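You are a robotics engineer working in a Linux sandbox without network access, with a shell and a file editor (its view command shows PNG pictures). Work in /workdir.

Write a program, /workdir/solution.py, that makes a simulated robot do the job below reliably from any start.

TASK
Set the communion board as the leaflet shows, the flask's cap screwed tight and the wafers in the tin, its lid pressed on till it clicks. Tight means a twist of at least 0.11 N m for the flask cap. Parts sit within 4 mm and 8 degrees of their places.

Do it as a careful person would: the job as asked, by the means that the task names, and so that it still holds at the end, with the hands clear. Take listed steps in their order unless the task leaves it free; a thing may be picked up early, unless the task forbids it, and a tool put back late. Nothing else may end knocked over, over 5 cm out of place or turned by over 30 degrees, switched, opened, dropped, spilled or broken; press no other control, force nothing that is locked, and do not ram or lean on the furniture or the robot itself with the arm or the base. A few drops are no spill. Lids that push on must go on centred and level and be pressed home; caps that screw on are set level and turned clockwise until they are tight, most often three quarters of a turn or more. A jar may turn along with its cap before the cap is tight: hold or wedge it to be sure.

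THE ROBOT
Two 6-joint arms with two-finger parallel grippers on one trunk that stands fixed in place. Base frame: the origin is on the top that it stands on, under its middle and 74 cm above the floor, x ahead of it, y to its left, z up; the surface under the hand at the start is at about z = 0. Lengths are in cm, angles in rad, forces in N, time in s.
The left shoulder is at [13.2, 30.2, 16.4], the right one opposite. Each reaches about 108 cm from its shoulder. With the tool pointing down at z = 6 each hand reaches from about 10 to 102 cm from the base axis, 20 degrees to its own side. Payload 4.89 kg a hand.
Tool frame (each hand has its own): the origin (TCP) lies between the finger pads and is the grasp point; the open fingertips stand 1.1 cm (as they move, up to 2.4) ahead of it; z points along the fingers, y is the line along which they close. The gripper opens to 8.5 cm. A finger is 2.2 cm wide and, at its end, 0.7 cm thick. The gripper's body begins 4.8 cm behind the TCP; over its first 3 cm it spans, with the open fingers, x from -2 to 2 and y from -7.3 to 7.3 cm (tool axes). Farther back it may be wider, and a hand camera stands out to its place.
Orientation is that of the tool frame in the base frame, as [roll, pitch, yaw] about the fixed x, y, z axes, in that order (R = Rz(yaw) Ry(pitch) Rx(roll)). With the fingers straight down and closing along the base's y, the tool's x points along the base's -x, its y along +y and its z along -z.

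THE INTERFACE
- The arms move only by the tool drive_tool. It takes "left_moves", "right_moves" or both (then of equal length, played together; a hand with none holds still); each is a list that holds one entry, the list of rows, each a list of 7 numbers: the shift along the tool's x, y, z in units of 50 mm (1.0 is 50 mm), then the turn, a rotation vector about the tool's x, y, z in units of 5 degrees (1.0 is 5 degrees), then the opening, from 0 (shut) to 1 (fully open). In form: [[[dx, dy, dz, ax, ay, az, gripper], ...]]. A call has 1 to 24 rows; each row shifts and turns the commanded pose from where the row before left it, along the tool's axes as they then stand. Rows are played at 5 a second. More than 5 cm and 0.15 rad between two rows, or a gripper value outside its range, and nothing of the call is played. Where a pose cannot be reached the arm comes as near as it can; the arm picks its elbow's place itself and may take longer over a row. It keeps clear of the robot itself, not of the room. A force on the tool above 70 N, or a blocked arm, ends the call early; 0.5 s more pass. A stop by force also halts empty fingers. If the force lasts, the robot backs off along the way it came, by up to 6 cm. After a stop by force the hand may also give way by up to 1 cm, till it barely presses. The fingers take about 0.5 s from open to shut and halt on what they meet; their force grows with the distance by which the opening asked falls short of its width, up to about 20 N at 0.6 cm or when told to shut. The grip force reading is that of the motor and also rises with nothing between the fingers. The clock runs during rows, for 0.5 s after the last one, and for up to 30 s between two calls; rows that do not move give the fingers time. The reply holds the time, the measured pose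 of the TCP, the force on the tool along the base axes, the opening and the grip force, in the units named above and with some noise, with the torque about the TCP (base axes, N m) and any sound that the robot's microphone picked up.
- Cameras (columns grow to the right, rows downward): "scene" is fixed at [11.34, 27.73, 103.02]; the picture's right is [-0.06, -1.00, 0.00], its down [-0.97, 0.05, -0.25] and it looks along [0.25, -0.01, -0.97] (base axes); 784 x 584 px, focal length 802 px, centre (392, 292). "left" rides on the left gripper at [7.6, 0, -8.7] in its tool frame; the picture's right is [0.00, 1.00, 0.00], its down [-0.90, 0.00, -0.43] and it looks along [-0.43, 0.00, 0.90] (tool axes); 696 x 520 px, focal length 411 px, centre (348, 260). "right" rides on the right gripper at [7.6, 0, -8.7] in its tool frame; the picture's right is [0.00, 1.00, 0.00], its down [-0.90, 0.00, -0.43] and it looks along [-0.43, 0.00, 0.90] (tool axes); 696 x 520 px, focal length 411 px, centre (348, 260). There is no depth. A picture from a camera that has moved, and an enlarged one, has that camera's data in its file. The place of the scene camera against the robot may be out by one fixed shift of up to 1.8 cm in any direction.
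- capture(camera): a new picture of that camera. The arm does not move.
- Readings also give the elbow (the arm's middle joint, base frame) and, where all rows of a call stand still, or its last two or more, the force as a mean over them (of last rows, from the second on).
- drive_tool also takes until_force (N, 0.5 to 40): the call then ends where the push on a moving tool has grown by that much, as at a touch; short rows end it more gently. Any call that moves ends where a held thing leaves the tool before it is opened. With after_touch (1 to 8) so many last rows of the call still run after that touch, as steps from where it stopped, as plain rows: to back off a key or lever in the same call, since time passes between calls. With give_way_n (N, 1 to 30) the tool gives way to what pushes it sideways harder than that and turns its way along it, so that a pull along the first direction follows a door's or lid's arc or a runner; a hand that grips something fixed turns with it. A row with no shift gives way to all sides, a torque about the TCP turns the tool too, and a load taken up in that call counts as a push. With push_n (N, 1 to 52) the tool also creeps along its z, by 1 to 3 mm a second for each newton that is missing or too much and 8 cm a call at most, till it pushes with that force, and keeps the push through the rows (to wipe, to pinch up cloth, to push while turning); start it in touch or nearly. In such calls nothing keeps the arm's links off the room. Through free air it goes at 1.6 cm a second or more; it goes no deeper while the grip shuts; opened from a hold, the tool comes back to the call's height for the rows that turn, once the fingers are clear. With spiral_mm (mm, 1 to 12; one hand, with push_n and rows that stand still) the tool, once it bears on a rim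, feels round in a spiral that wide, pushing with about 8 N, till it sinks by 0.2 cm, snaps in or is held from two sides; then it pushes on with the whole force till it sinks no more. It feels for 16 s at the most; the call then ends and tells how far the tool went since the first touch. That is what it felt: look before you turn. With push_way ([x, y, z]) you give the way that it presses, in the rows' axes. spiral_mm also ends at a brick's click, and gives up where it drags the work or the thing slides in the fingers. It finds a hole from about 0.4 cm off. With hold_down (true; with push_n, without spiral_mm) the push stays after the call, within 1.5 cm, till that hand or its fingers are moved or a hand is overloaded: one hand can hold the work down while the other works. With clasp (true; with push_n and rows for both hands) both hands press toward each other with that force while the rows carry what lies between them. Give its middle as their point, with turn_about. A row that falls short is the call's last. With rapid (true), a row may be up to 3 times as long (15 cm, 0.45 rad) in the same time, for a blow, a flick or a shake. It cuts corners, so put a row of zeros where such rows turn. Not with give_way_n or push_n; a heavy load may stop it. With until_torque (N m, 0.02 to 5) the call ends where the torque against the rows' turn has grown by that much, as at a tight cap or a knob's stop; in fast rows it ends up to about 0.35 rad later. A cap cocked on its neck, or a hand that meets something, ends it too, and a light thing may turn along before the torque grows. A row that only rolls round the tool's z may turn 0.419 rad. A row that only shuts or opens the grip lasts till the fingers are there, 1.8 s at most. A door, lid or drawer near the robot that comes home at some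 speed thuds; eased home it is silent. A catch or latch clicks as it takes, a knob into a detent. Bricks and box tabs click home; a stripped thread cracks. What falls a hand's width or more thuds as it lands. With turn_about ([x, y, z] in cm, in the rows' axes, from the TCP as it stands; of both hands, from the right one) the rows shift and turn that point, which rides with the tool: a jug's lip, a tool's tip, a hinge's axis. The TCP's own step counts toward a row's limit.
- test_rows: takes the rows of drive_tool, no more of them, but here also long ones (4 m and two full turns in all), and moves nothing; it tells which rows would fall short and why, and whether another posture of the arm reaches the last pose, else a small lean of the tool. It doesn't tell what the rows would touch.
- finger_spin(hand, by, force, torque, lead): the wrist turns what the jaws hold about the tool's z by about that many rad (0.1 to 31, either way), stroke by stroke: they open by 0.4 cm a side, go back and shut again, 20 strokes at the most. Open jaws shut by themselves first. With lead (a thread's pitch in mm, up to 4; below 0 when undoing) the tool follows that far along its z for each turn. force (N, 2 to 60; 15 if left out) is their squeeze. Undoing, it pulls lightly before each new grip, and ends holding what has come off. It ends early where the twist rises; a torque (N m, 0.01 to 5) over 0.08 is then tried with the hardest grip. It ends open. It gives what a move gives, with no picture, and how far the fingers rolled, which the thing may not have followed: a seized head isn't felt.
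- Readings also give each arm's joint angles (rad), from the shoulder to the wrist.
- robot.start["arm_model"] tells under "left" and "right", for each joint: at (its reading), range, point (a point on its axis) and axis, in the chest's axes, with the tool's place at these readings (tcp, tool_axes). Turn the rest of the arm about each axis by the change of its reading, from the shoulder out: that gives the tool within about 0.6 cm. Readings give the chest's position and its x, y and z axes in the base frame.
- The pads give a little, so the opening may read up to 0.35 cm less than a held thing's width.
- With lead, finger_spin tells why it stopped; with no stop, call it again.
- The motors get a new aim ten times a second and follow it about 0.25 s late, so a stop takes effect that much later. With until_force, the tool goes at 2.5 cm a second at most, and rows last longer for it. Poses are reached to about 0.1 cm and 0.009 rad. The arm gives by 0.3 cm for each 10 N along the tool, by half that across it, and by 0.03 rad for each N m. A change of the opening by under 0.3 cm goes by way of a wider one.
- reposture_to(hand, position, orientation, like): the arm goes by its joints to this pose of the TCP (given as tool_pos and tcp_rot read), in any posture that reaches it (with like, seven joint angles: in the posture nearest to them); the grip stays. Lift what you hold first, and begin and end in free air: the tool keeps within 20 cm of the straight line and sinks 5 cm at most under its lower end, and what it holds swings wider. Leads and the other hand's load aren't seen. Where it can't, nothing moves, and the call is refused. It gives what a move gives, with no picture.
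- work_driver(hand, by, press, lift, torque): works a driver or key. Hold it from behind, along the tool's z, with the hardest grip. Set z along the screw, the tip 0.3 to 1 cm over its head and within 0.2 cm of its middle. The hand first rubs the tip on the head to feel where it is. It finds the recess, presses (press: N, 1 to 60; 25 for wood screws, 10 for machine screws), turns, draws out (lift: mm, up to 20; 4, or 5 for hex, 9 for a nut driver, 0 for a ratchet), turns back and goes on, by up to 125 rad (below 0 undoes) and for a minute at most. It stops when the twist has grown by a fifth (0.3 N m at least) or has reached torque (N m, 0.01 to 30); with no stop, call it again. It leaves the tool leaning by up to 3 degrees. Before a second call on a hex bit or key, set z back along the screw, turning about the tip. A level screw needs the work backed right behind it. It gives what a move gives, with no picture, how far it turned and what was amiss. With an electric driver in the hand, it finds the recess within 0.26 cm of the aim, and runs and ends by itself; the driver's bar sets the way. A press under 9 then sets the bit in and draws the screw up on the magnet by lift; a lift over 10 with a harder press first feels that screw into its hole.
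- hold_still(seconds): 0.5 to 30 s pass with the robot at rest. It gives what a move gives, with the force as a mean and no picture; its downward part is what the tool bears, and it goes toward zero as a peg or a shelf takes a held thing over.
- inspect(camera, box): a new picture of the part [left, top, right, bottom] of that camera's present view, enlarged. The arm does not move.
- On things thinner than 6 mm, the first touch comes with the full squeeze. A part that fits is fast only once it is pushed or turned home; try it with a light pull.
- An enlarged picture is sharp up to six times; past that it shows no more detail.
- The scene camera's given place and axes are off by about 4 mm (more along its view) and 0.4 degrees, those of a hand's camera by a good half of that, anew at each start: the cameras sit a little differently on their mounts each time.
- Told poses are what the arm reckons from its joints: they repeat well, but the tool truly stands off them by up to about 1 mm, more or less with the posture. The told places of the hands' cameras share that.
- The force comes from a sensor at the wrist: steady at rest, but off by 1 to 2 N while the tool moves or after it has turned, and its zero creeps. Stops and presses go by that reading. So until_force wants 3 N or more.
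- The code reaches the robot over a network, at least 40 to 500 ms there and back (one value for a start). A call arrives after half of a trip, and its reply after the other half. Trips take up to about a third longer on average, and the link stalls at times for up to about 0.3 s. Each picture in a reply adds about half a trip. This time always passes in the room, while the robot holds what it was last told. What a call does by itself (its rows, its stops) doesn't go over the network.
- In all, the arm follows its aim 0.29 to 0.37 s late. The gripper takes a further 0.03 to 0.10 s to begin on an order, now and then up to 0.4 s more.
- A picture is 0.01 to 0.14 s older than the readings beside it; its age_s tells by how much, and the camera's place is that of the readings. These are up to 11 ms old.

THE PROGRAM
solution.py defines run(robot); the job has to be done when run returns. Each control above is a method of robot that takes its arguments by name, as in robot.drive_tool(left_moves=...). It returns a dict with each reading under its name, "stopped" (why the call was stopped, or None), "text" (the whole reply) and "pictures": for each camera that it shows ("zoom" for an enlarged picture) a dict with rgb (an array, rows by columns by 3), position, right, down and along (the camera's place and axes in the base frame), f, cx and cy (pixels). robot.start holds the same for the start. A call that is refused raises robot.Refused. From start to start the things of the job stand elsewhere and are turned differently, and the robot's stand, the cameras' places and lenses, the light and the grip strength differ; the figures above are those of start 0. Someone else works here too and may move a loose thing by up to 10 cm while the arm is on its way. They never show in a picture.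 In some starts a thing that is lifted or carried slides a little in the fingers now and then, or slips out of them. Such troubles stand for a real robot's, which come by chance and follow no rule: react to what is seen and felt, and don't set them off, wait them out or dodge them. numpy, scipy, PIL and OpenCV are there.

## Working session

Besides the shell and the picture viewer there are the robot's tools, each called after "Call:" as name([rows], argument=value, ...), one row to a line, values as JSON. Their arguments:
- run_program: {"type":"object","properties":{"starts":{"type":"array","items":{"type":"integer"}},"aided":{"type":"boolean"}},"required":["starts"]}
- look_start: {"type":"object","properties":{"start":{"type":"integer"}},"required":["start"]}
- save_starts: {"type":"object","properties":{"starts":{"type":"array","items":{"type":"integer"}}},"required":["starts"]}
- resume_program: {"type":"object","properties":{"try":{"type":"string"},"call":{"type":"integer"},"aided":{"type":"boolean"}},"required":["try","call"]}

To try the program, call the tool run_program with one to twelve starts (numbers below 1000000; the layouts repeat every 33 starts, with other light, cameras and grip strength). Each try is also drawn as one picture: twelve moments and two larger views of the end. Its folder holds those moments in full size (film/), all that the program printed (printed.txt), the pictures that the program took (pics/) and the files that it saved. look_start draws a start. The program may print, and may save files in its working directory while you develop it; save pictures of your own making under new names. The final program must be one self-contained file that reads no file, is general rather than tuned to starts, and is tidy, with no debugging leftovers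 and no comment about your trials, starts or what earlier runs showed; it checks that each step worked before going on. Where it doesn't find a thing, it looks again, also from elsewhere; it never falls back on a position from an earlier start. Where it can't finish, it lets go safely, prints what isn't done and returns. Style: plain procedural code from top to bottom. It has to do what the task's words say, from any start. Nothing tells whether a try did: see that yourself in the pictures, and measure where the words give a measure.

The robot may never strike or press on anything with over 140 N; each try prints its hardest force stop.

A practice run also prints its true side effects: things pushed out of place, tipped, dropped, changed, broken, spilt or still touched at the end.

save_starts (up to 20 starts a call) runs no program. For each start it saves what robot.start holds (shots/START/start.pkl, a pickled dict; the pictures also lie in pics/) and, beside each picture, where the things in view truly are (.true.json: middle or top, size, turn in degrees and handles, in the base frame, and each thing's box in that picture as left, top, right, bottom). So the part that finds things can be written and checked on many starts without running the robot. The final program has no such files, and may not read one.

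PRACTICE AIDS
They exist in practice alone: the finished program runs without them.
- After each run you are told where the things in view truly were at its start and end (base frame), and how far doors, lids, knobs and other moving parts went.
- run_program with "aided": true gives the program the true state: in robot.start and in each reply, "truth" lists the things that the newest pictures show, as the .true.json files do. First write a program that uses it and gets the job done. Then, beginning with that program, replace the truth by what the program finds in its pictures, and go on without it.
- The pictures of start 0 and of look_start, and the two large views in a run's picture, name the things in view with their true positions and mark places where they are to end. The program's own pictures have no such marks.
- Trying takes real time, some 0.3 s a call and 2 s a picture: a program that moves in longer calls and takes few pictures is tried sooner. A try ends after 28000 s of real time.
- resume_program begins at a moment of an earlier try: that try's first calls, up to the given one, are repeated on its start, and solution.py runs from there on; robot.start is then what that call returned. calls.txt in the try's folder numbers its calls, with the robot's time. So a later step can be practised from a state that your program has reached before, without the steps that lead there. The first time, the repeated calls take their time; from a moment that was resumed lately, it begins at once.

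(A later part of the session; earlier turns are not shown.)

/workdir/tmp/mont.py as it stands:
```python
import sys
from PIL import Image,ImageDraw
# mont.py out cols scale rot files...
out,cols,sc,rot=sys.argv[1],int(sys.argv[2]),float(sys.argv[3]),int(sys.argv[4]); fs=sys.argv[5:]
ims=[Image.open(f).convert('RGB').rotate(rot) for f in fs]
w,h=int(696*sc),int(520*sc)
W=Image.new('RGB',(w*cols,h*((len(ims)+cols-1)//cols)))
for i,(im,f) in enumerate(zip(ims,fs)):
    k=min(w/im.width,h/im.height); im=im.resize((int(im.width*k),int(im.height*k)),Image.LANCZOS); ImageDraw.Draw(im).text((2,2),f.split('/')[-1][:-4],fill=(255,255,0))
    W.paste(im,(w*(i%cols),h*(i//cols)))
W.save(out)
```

View /workdir/tmp/a.png

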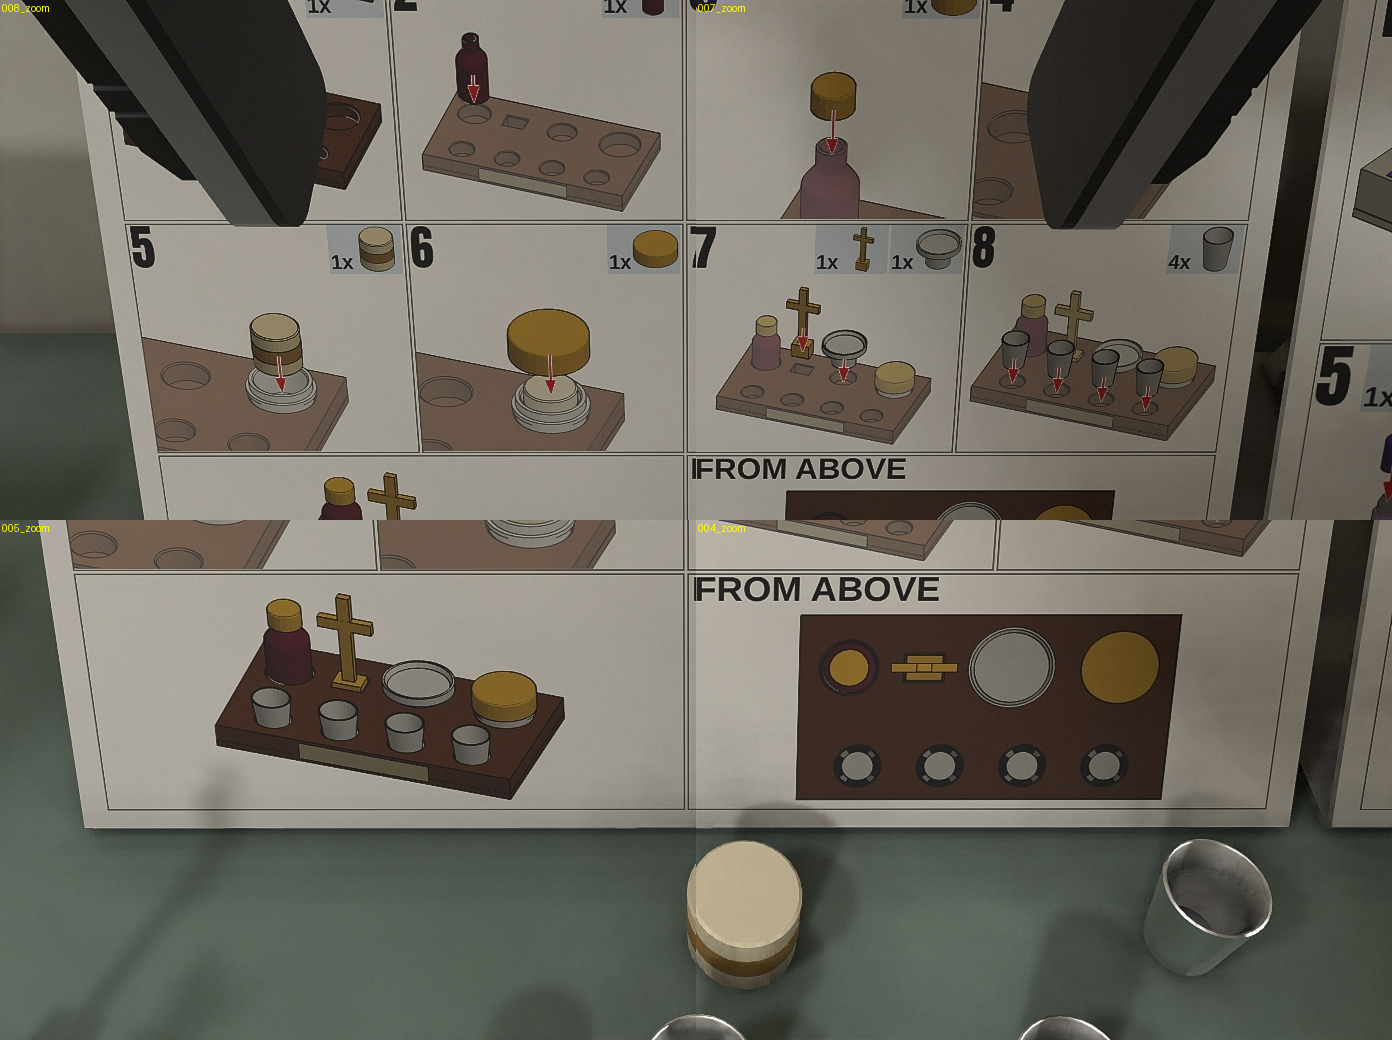

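View /workdir/tmp/b.png

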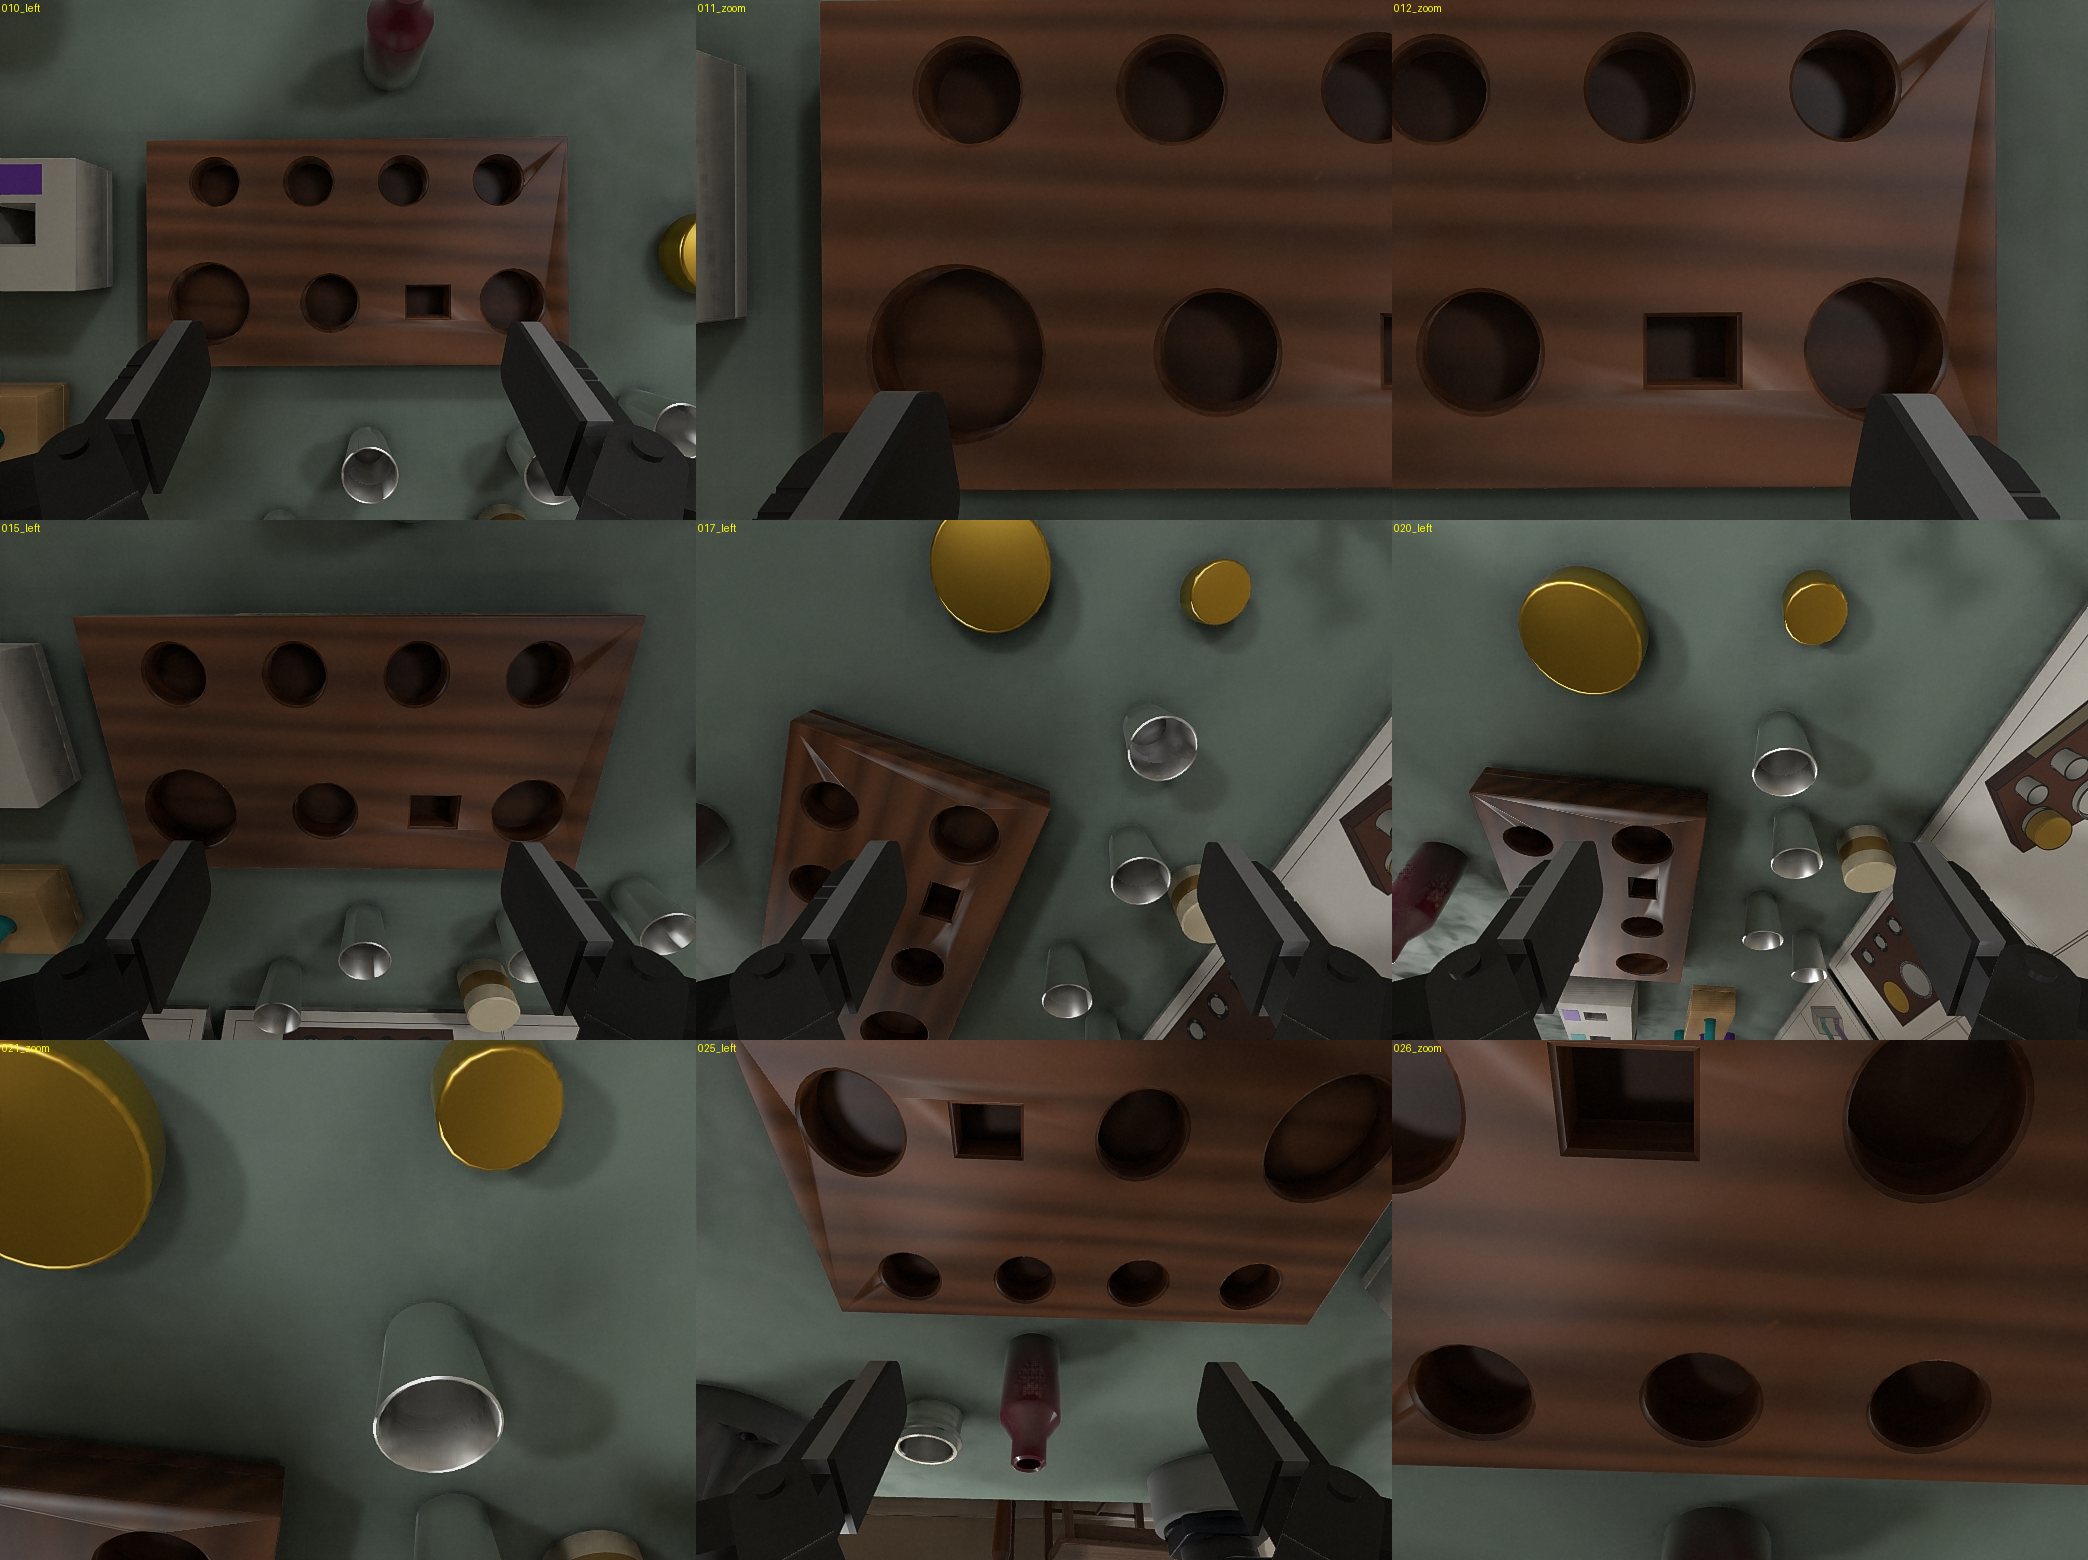

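```bash
cd /workdir; cat > tmp/u.py <<'E'
import json, numpy as np, cv2, pickle, glob, os
from PIL import Image
def load(f):
    f=f[:-4] if f.endswith('.png') else f
    p={k:(np.array(v) if isinstance(v,list) else v) for k,v in json.load(open(f+'.json')).items()}
    p['rgb']=np.array(Image.open(f+'.png').convert('RGB')); return p
def axes(p):
    u,s,v=np.linalg.svd(np.array([p['right'],p['down'],p['along']]).T); return u@v
def proj(p,P):
    q=(np.asarray(P)-p['position'])@axes(p)
    return np.stack([p['f']*q[...,0]/q[...,2]+p['cx']-.5,p['f']*q[...,1]/q[...,2]+p['cy']-.5],-1)
def back(p,uv,z):
    uv=np.asarray(uv,float)
    d=np.stack([(uv[...,0]+.5-p['cx'])/p['f'],(uv[...,1]+.5-p['cy'])/p['f'],np.ones(uv.shape[:-1])],-1)@axes(p).T
    return p['position']+d*((z-p['position'][2])/d[...,2])[...,None]
def save(f,im): Image.fromarray(np.clip(im,0,255).astype(np.uint8)).save(f)
E
cat > tmp/m1.py <<'E'
import sys; sys.path.insert(0,'tmp')
from u import *
p=load('runs/003_start0/pics/010_left')
im=p['rgb'].astype(np.float32)
from scipy.ndimage import map_coordinates
d=cv2.GaussianBlur(im[...,0]-im[...,1],(0,0),0.7)
def line(a,b,rng):
    a=np.array(a,float);b=np.array(b,float);t=(b-a)/np.linalg.norm(b-a);n=np.array([-t[1],t[0]])
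    pts=[]
    for s in rng:
        c=a+(b-a)*s; o=np.arange(-5,5.01,.1); q=c+o[:,None]*n
        v=map_coordinates(d,q.T[::-1],order=3); g=np.abs(np.gradient(v)); pts.append(q[np.argmax(g)])
    pts=np.array(pts,np.float32); vx,vy,x,y=cv2.fitLine(pts,cv2.DIST_HUBER,0,.01,.01).ravel()
    res=(pts-[x,y])@[-vy,vx]; print(np.round([r.mean() for r in np.array_split(res,8)],2))
    return np.cross([x,y,1],[x+vx,y+vy,1])
C=[(147,141),(567,136),(568,365),(148,367)]
L=[line(C[0],C[1],np.linspace(.03,.97,200)),line(C[1],C[2],np.linspace(.03,.78,100)),line(C[2],C[3],np.linspace(.18,.82,200)),line(C[3],C[0],np.linspace(.22,.97,100))]
X=[np.cross(L[i-1],L[i]) for i in range(4)]; X=np.array([x[:2]/x[2] for x in X]); print(X, back(p,X,2.4))
# board frame: u = -Y, v = +X  (yaw -90)
B=np.array([[12.5,-6.75],[-12.5,-6.75],[-12.5,6.75],[12.5,6.75]])
H=cv2.getPerspectiveTransform(B.astype(np.float32),X.astype(np.float32))
k=70
uu,vv=np.meshgrid(np.arange(-13*k,13*k)/k,-np.arange(-7*k,7*k)/k)
q=cv2.perspectiveTransform(np.stack([uu,vv],-1).reshape(1,-1,2),H).reshape(*uu.shape,2)
out=cv2.remap(p['rgb'],q.astype(np.float32),None,cv2.INTER_CUBIC)
for z in('011','012'):
    pz=load(f'runs/003_start0/pics/{z}_zoom'); print(pz['f'],pz['cx'],pz['cy'],pz['rgb'].shape,pz['position'],p['position'])
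    qq=((q+.5-[p['cx'],p['cy']])/p['f']*pz['f']+[pz['cx'],pz['cy']]-.5).astype(np.float32)
    o=cv2.remap(pz['rgb'],qq,None,cv2.INTER_CUBIC); m=(qq[...,0]>2)&(qq[...,0]<693)&(qq[...,1]>2)&(qq[...,1]<517); out[m]=o[m]
out=(255*(out/255.)**.55).astype(np.uint8)
for u,v,r in [(-8.4,-4.2,1.5),(-2.8,-4.2,1.5),(2.8,-4.2,1.5),(8.4,-4.2,1.5),(-9.2,3,1.95),(1.7,3,1.72),(8.8,3,2.42)]:
    for a in np.arange(0,6.28,.2): cv2.circle(out,(int((u+r*np.cos(a)+13)*k),int((7-v-r*np.sin(a))*k)),1,(0,255,0),-1)
for u in range(-13,13):
    for v in range(-7,7): cv2.circle(out,((u+13)*k,(7-v)*k),1,(255,255,0),-1)
save('tmp/a.png',out)
E
python3 tmp/m1.py
```

```text
[-0.06  0.09 -0.1   0.19 -0.08 -0.02 -0.03  0.01]
[ 0.02 -0.02  0.02  0.07  0.18  0.01 -0.07 -0.3 ]
[-0.01 -0.13 -0.01  0.06  0.06  0.05 -0.05 -0.05]
[-0.08 -0.05  0.04  0.03  0.05  0.03 -0.03 -0.09]
[[145.53976859 140.12348657]
 [567.22049541 135.82508693]
 [568.14020871 364.13346045]
 [147.49421906 366.41846369]] [[23.86969195  2.06118774  2.4       ]
 [23.72257338 27.3952087   2.4       ]
 [37.42617833 27.44928006  2.4       ]
 [37.51898695  2.101423    2.4       ]]
891.3 560.3 260.0 (520, 696, 3) [30.96 14.33 27.16] [30.96 14.32 27.16]
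891.3 127.0 260.0 (520, 696, 3) [30.96 14.34 27.16] [30.96 14.32 27.16]
```

View /workdir/tmp/a.png

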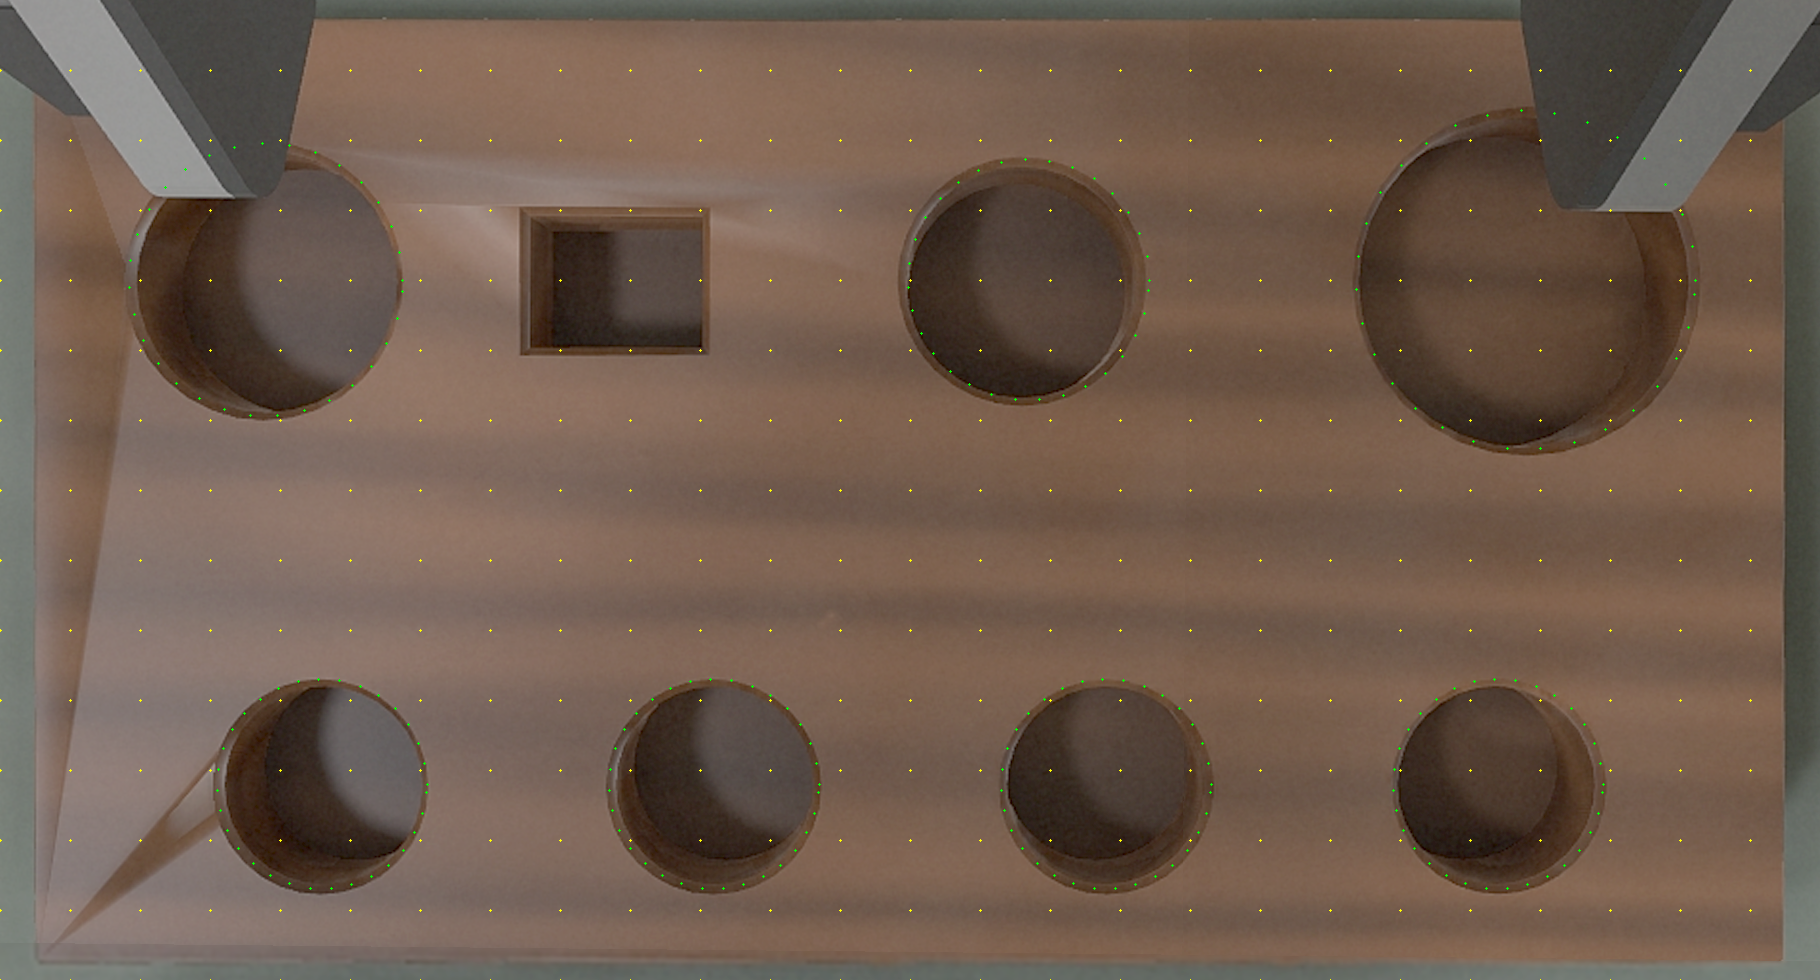

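```bash
cd /workdir; python3 tmp/mont.py tmp/a.png 3 0.9 0 shots/{11,12,13,25,32,16}/pics/000_scene.png
```

```text
(no output)
```

View /workdir/tmp/a.png

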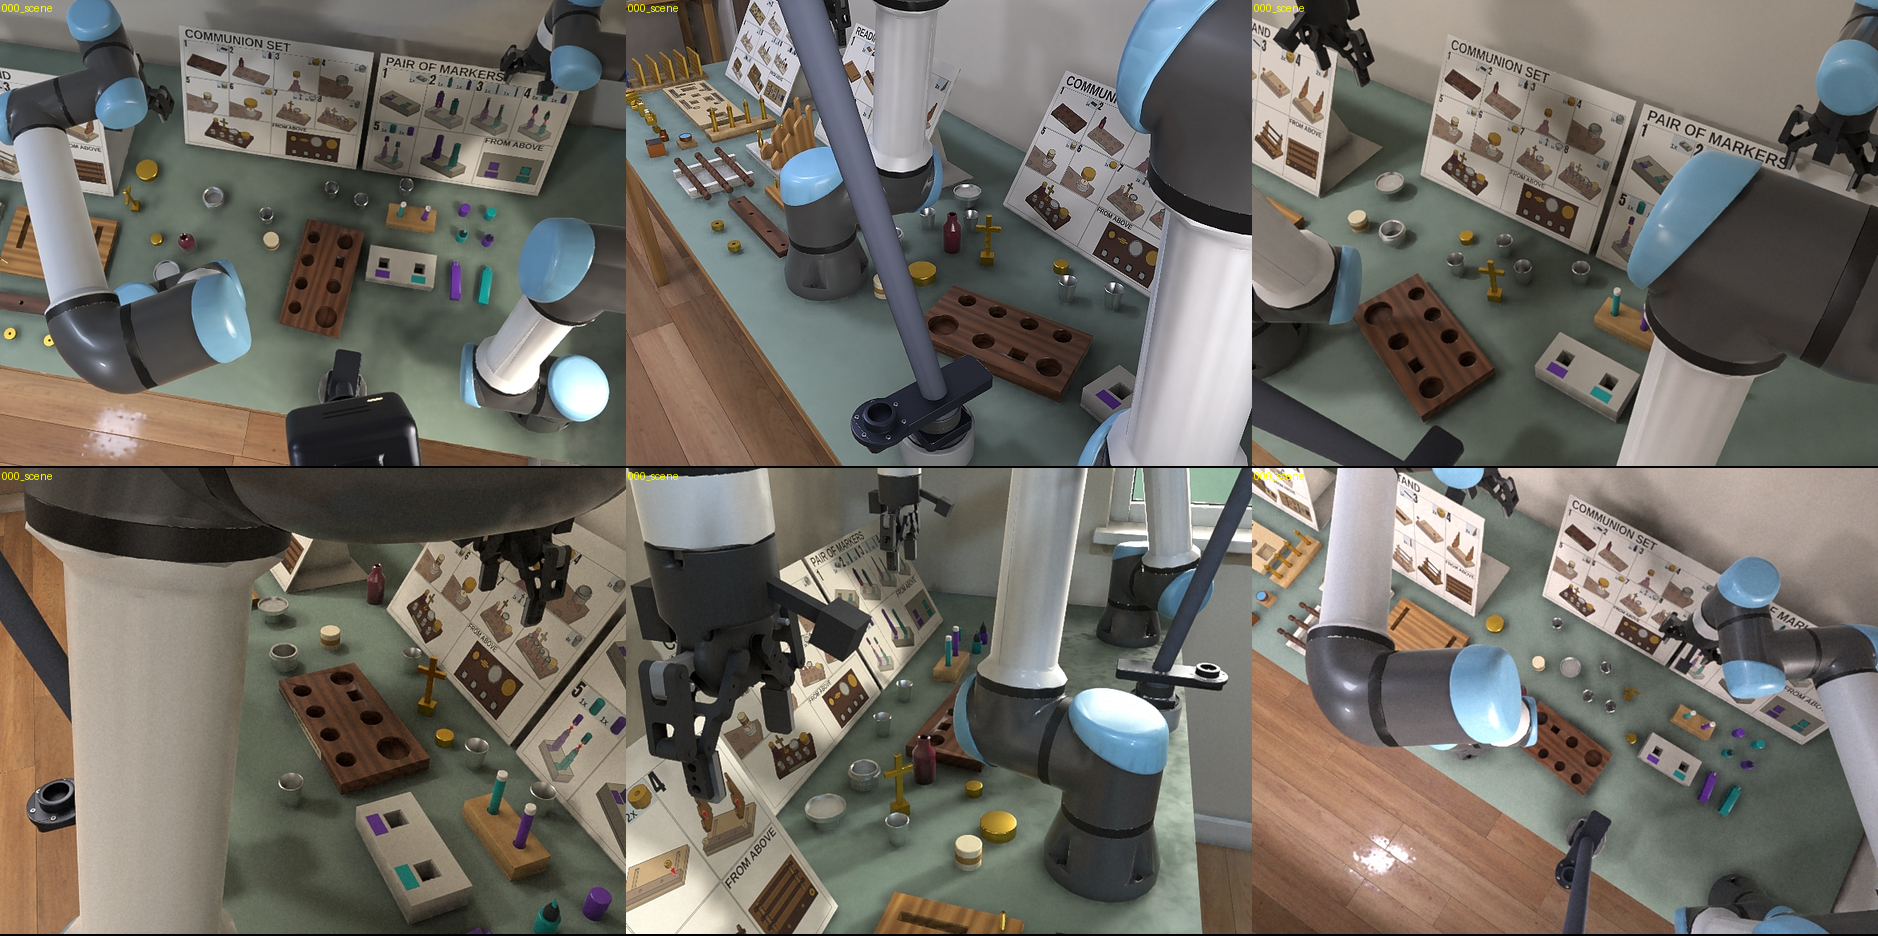

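```bash
cd /workdir; cat > tmp/m2.py <<'E'
import sys; sys.path.insert(0,'tmp')
from u import *
from scipy.spatial.transform import Rotation as Rot
for s in (0,1,2,3,11):
    d=pickle.load(open(f'shots/{s}/start.pkl','rb'))
    for h in('left','right'):
        p=d['pictures'][h]; R=Rot.from_euler('xyz',d[h+'_tcp_rot']).as_matrix()
        m=d['arm_model'][h]; P=np.array(m['point']);A=np.array(m['axis'])
        print(s,h,np.round(R.T@(p['position']-d[h+'_tool_pos']),2),np.round(Rot.from_matrix(R.T@axes(p)).as_euler('xyz'),4),p['f'],P[0],np.round([np.linalg.norm(np.cross(P[3]-P[1],A[1])),np.linalg.norm(np.cross(P[4]-P[3],A[1])),(P[6]-P[0])@A[1],(P[6]-P[5])@A[5],np.dot(m['tcp']-P[5],A[6]),(P[3]-P[0])@A[1]],2),np.round(np.array(m['tcp'])+d['chest position']-d[h+'_tool_pos'],2))
E
python3 tmp/m2.py
mkdir -p dev; cat > dev/xlib.py <<'E'
import numpy as np, pickle, time
from scipy.spatial.transform import Rotation as Rot
np.set_printoptions(precision=3,suppress=True,linewidth=200)
def pose(r,h):
    return np.array(r[h+'_tool_pos'],float), Rot.from_euler('xyz',r[h+'_tcp_rot']).as_matrix()
def down(yaw,tilt=0):
    return Rot.from_euler('z',yaw).as_matrix()@np.diag([-1.,1,-1])@Rot.from_euler('y',tilt).as_matrix()
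S={}
def init(robot):
    S['robot']=robot; S['r']=robot.start
    for h in('left','right'):
        S[h]=pose(robot.start,h); S[h+'g']=min(1,robot.start[h+'_finger_gap']/8.5)
STD=('tool_pos','tcp_rot','ft_force','torque','finger_gap','grasp_force','joint angles','elbow')
def rep(h,r,tag=''):
    p,R=pose(r,h)
    ex={k:v for k,v in r.items() if not k.endswith(STD) and k not in('text','truth','pictures','time_s','chest position','chest axes') and 'joints allow' not in k and v is not None}
    print(tag,r['time_s'],h[0],p,'err',p-S[h][0],Rot.from_matrix(R@S[h][1].T).as_rotvec(),'F',r[h+'_ft_force'],'T',r[h+'_torque'],'g',r[h+'_finger_gap'],r[h+'_grasp_force'],ex or '')
def rows_to(h,p,R,g,step=4.5,ang=.14):
    p0,R0=S[h]
    rv=Rot.from_matrix(R0.T@R).as_rotvec()
    n=int(max(1,np.ceil(np.linalg.norm(p-p0)/step),np.ceil(np.linalg.norm(rv)/ang)))
    rows=[];Rc=R0
    for i in range(n):
        rows.append([float(a) for a in list(Rc.T@(p-p0)/n/5)+list(np.degrees(rv/n)/5)+[g]]); Rc=Rc@Rot.from_rotvec(rv/n).as_matrix()
    return rows
def move(h,p=None,R=None,g=None,step=4.5,ang=.14,still=0,tag='',d=None,**kw):
    p=np.array(S[h][0] if p is None else p,float); R=S[h][1] if R is None else R
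    if d is not None: p=p+d
    g=S[h+'g'] if g is None else g
    rows=rows_to(h,p,R,g,step,ang)+[[0,0,0,0,0,0,g]]*still
    for i in range(0,len(rows),24):
        r=S['robot'].drive_tool(**{h+'_moves':[rows[i:i+24]]},**kw); S['r']=r
        if r['stopped']: break
    S[h]=(p,R); S[h+'g']=g
    if tag is not None: rep(h,r,tag)
    if r['stopped'] or 'push_n' in kw: S[h]=pose(r,h)
    return r
def hold(h,t=.5):
    r=S['robot'].hold_still(seconds=t); S['r']=r; rep(h,r,'  hold'); return r
E
cat dev/xlib.py - > solution.py <<'E'
def run(robot):
    init(robot)
    move('right',[35,-35,30],down(0))
    h='left'
    for p,y in (([30,45,20],0),([25,30,15],1),([28,48,15],-.5),([28,48,14],-.5),([28.1,48,14],-.5),([28.1,48.1,14],-.5),([28.1,48.1,14],-.5)):
        move(h,p,down(y)); hold(h); hold(h)
    move(h,[30,47,14],down(1.57),still=2); hold(h)
    move(h,[30,47,4],still=1); hold(h)
    for g in (1,.8,.6,.4,.2,0):
        move(h,[30,47,3],g=g,still=2)
        move(h,[30,47,.8],step=.1,until_force=3); hold(h)
        move(h,d=[0,0,1],still=2)
    move(h,[30,47,20],down(0),g=1)
    move(h,[35,25,20],down(0),g=1)
    res={}
    def scan(h,pts,yaw):
        for x,y in pts:
            p0,R0=S[h]
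            rows=rows_to(h,np.array([x,y,14.]),down(yaw),1,100,10)+[[0,0,12/5,0,0,0,1]]
            res[h,x,y]=robot.test_rows(**{h+'_moves':[rows]})['text']
    scan('left',[(x,y) for x in range(3,30,3) for y in range(3,60,3)],0)
    move(h,[35,60,35],down(0.5),g=1)
    move(h,[5,80,40],down(1.5),g=1)
    move(h,[-20,70,40],down(2.2),g=1)
    print(S['r']['left_joint angles'])
    move('right',[35,20,20],down(1.57))
    scan('right',[(x,y) for x in range(3,28,3) for y in range(0,54,3)],1.57)
    pickle.dump(res,open('reach.pkl','wb'))
E
```

```text
0 left [ 7.49  0.06 -8.79] [-4.4520e-01 -9.0000e-04  1.5697e+00] 411.4 [ 6. 42.  0.] [ 42.5   39.2  -13.39  10.   -24.21  -0.7 ] [-0.    0.    0.01]
0 right [ 7.54  0.   -8.72] [-4.4470e-01 -5.0000e-04  1.5701e+00] 411.4 [  6. -42.   0.] [ 42.5   39.2   13.39 -10.    24.21   0.7 ] [-0.01  0.   -0.  ]
1 left [ 7.67  0.08 -8.79] [-4.4620e-01 -1.1000e-03  1.5704e+00] 411.4 [ 6. 42.  0.] [ 42.5   39.2  -13.41  10.   -24.2   -0.7 ] [ 0.02 -0.02  0.03]
1 right [ 7.62  0.07 -8.74] [-4.4600e-01 -1.0000e-03  1.5716e+00] 411.4 [  6. -42.   0.] [ 42.51  39.21  13.41 -10.    24.2    0.7 ] [-0.01  0.    0.05]
2 left [ 7.6  -0.11 -8.77] [-4.4370e-01  7.0000e-04  1.5708e+00] 411.4 [ 6. 42.  0.] [ 42.51  39.2  -13.41  10.01 -24.21  -0.7 ] [0.01 0.01 0.01]
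2 right [ 7.62 -0.06 -8.74] [-4.4370e-01  6.0000e-04  1.5704e+00] 411.4 [  6. -42.   0.] [ 42.5   39.2   13.41 -10.    24.21   0.7 ] [ 0.02 -0.02  0.01]
3 left [ 7.66 -0.17 -8.79] [-4.4350e-01  4.0000e-04  1.5707e+00] 411.4 [ 6. 42.  0.] [ 42.5   39.2  -13.4    9.99 -24.21  -0.7 ] [ 0.01  0.   -0.03]
3 right [ 7.63 -0.03 -8.73] [-4.4340e-01  2.0000e-04  1.5715e+00] 411.4 [  6. -42.   0.] [ 42.5   39.21  13.4  -10.    24.2    0.7 ] [0.   0.01 0.  ]
11 left [ 7.65 -0.15 -8.82] [-4.4430e-01  1.0000e-03  1.5702e+00] 411.4 [ 6. 42.  0.] [ 42.51  39.2  -13.4   10.   -24.2   -0.71] [0.01 0.   0.02]
11 right [ 7.65 -0.   -8.77] [-4.4430e-01  2.0000e-04  1.5697e+00] 411.4 [  6. -42.   0.] [ 42.51  39.21  13.41 -10.    24.21   0.7 ] [0.02 0.02 0.04]
```

Call:
run_program(starts=[0], aided=true)

```text
start 0: the program ran to its end; ended at 205 s after 389 calls; force stops 0; side effects: none; picture: runs/004_start0/film.png
truly, at the start (base frame, cm): communion board middle [30.6, 14.3, 1.2], turned -90.0 degrees; communion cup middle [40.6, 32.3, 1.9], turned 28.0 degrees; communion cup middle [43.1, 15.0, 1.9], turned 11.0 degrees; communion cup middle [43.1, 25.2, 1.9], turned 177.0 degrees; communion cup middle [48.5, 9.3, 1.9], turned -108.0 degrees; juice flask middle [18.3, 16.6, 3.9], turned 123.0 degrees; wafer pack middle [48.6, 23.7, 1.7], turned 170.0 degrees; footed plate middle [39.6, 53.4, 1.7], turned 134.0 degrees; brass cross middle [42.5, 45.8, 5.3], turned 171.0 degrees; flask cap middle [40.4, 39.2, 0.8], turned -156.0 degrees; tin lid middle [30.7, 36.4, 0.9], turned 15.0 degrees; ink cartridge middle [41.5, -7.2, 5.0], turned -90.0 degrees; ink cartridge middle [41.5, -12.8, 5.0], turned -90.0 degrees; cartridge block middle [41.5,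 -10.0, 1.4], turned -90.0 degrees; marker leaflet middle [61.9, -18.0, 13.3], turned -90.0 degrees; communion leaflet middle [61.9, 25.5, 13.3], turned -90.0 degrees
truly, at the end (base frame, cm): communion board middle [30.6, 14.3, 1.2], turned -90.0 degrees; communion cup middle [40.6, 32.3, 1.9], turned 28.0 degrees; communion cup middle [43.1, 15.0, 1.9], turned 11.0 degrees; communion cup middle [43.1, 25.2, 1.9], turned 177.0 degrees; communion cup middle [48.5, 9.3, 1.9], turned -108.0 degrees; juice flask middle [18.3, 16.6, 3.9], turned 123.0 degrees; bread tin middle [10.0, 24.3, 1.5], turned 25.0 degrees; wafer pack middle [48.6, 23.7, 1.7], turned 170.0 degrees; footed plate middle [39.6, 53.4, 1.7], turned 134.0 degrees; brass cross middle [42.5, 45.8, 5.3], turned 171.0 degrees; flask cap middle [40.4, 39.2, 0.8], turned -156.0 degrees; tin lid middle [30.7, 36.4, 0.9], turned 15.0 degrees; communion leaflet middle [61.9, 25.5, 13.3], turned -90.0 degrees; ink cartridge middle [41.5, -7.2, 5.0], turned -90.0 degrees; filling stand middle [29.0, -9.0, 1.9], turned -90.0 degrees; cartridge block middle [41.5, -10.0, 1.4], turned -90.0 degrees
     0.001  0.003] F [0.8, 0.3, 0.0] T [-0.06, 0.13, -0.01] g 3.43 0.0 {'left_mean force': [0.48, 0.37, 0.21], 'right_mean force': [-0.09, 0.2, -0.36]}
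 80.5 l [29.96 46.95  5.54] err [-0.04 -0.05  2.54] [-0.     0.001  0.003] F [-0.1, 0.5, -0.2] T [-0.06, -0.02, 0.01] g 1.75 0.1 {'left_mean force': [0.0, -0.02, 0.01], 'right_mean force': [-0.14, 0.37, -0.22]}
 85.8 l [29.97 46.97  3.33] err [-0.03 -0.03  2.53] [-0.     0.001  0.003] F [0.4, 0.6, 0.5] T [-0.09, 0.07, 0.02] g 1.75 0.0 
  hold 87.0 l [29.98 46.97  3.33] err [-0.02 -0.03  2.53] [-0.     0.001  0.003] F [0.1, 0.6, 0.8] T [-0.09, 0.03, 0.01] g 1.75 0.1 {'left_mean force': [0.22, 0.4, 0.93], 'right_mean force': [-0.33, 0.26, 0.03]}
 88.6 l [29.99 46.95  4.34] err [-0.01 -0.05  2.54] [-0.     0.001  0.003] F [0.3, 0.5, -0.1] T [-0.05, 0.05, -0.01] g 1.75 0.1 {'left_mean force': [-0.17, 0.13, 0.04], 'right_mean force': [-0.22, 0.21, 0.2]}
 90.1 l [29.98 46.94  5.53] err [-0.02 -0.06  2.53] [-0.     0.001  0.003] F [-0.7, 0.6, 0.2] T [-0.07, -0.11, -0.02] g 0.0 14.2 {'left_mean force': [-0.54, 0.23, 0.22], 'right_mean force': [-0.14, 0.31, 0.34]}
 95.4 l [29.94 46.98  3.35] err [-0.06 -0.02  2.55] [-0.     0.001  0.003] F [0.7, 0.6, 0.3] T [-0.09, 0.1, 0.02] g 0.0 14.0 
  hold 96.6 l [29.94 46.98  3.35] err [-0.06 -0.02  2.55] [-0.     0.001  0.003] F [1.0, -0.1, 0.0] T [0.0, 0.12, 0.03] g 0.0 13.9 {'left_mean force': [0.82, 0.04, 0.26], 'right_mean force': [-0.43, 0.14, 0.32]}
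 98.2 l [29.91 46.88  4.34] err [-0.09 -0.12  2.54] [-0.     0.001  0.003] F [1.0, -0.3, -0.2] T [0.07, 0.13, 0.01] g 0.0 14.1 {'left_mean force': [0.56, -0.3, -0.31], 'right_mean force': [-0.24, 0.26, 0.34]}
 101.5 l [29.92 46.94 22.64] err [-0.08 -0.06  2.64] [ 0.001 -0.005  0.004] F [-0.4, -2.2, 0.4] T [0.19, -0.19, 0.02] g 8.47 0.0 
 103.6 l [34.94 24.93 22.59] err [-0.06 -0.07  2.59] [ 0.002 -0.    -0.004] F [-0.5, -2.3, 1.5] T [0.19, -0.2, 0.01] g 8.47 0.1 
 151.3 l [34.87 59.92 37.61] err [-0.13 -0.08  2.61] [-0.001 -0.    -0.   ] F [-0.9, -1.4, 0.6] T [0.14, -0.22, -0.01] g 8.47 0.0 
 154.9 l [ 4.95 79.86 42.63] err [-0.05 -0.14  2.63] [-0.002  0.002 -0.002] F [0.7, 0.1, 0.0] T [-0.02, 0.08, 0.03] g 8.47 0.0 
 157.2 l [-19.97  69.78  42.66] err [ 0.03 -0.22  2.66] [ 0.003 -0.005  0.002] F [0.7, 1.9, -0.4] T [-0.23, 0.16, 0.01] g 8.47 0.2 
[-2.686, -0.295, 0.0, 1.613, 1.314, 1.566, -0.485]
 161.6 r [35.01 20.01 19.98] err [ 0.01  0.01 -0.02] [-0.002 -0.002 -0.001] F [-0.5, 0.2, 0.7] T [0.01, -0.07, -0.06] g 8.52 0.1
```

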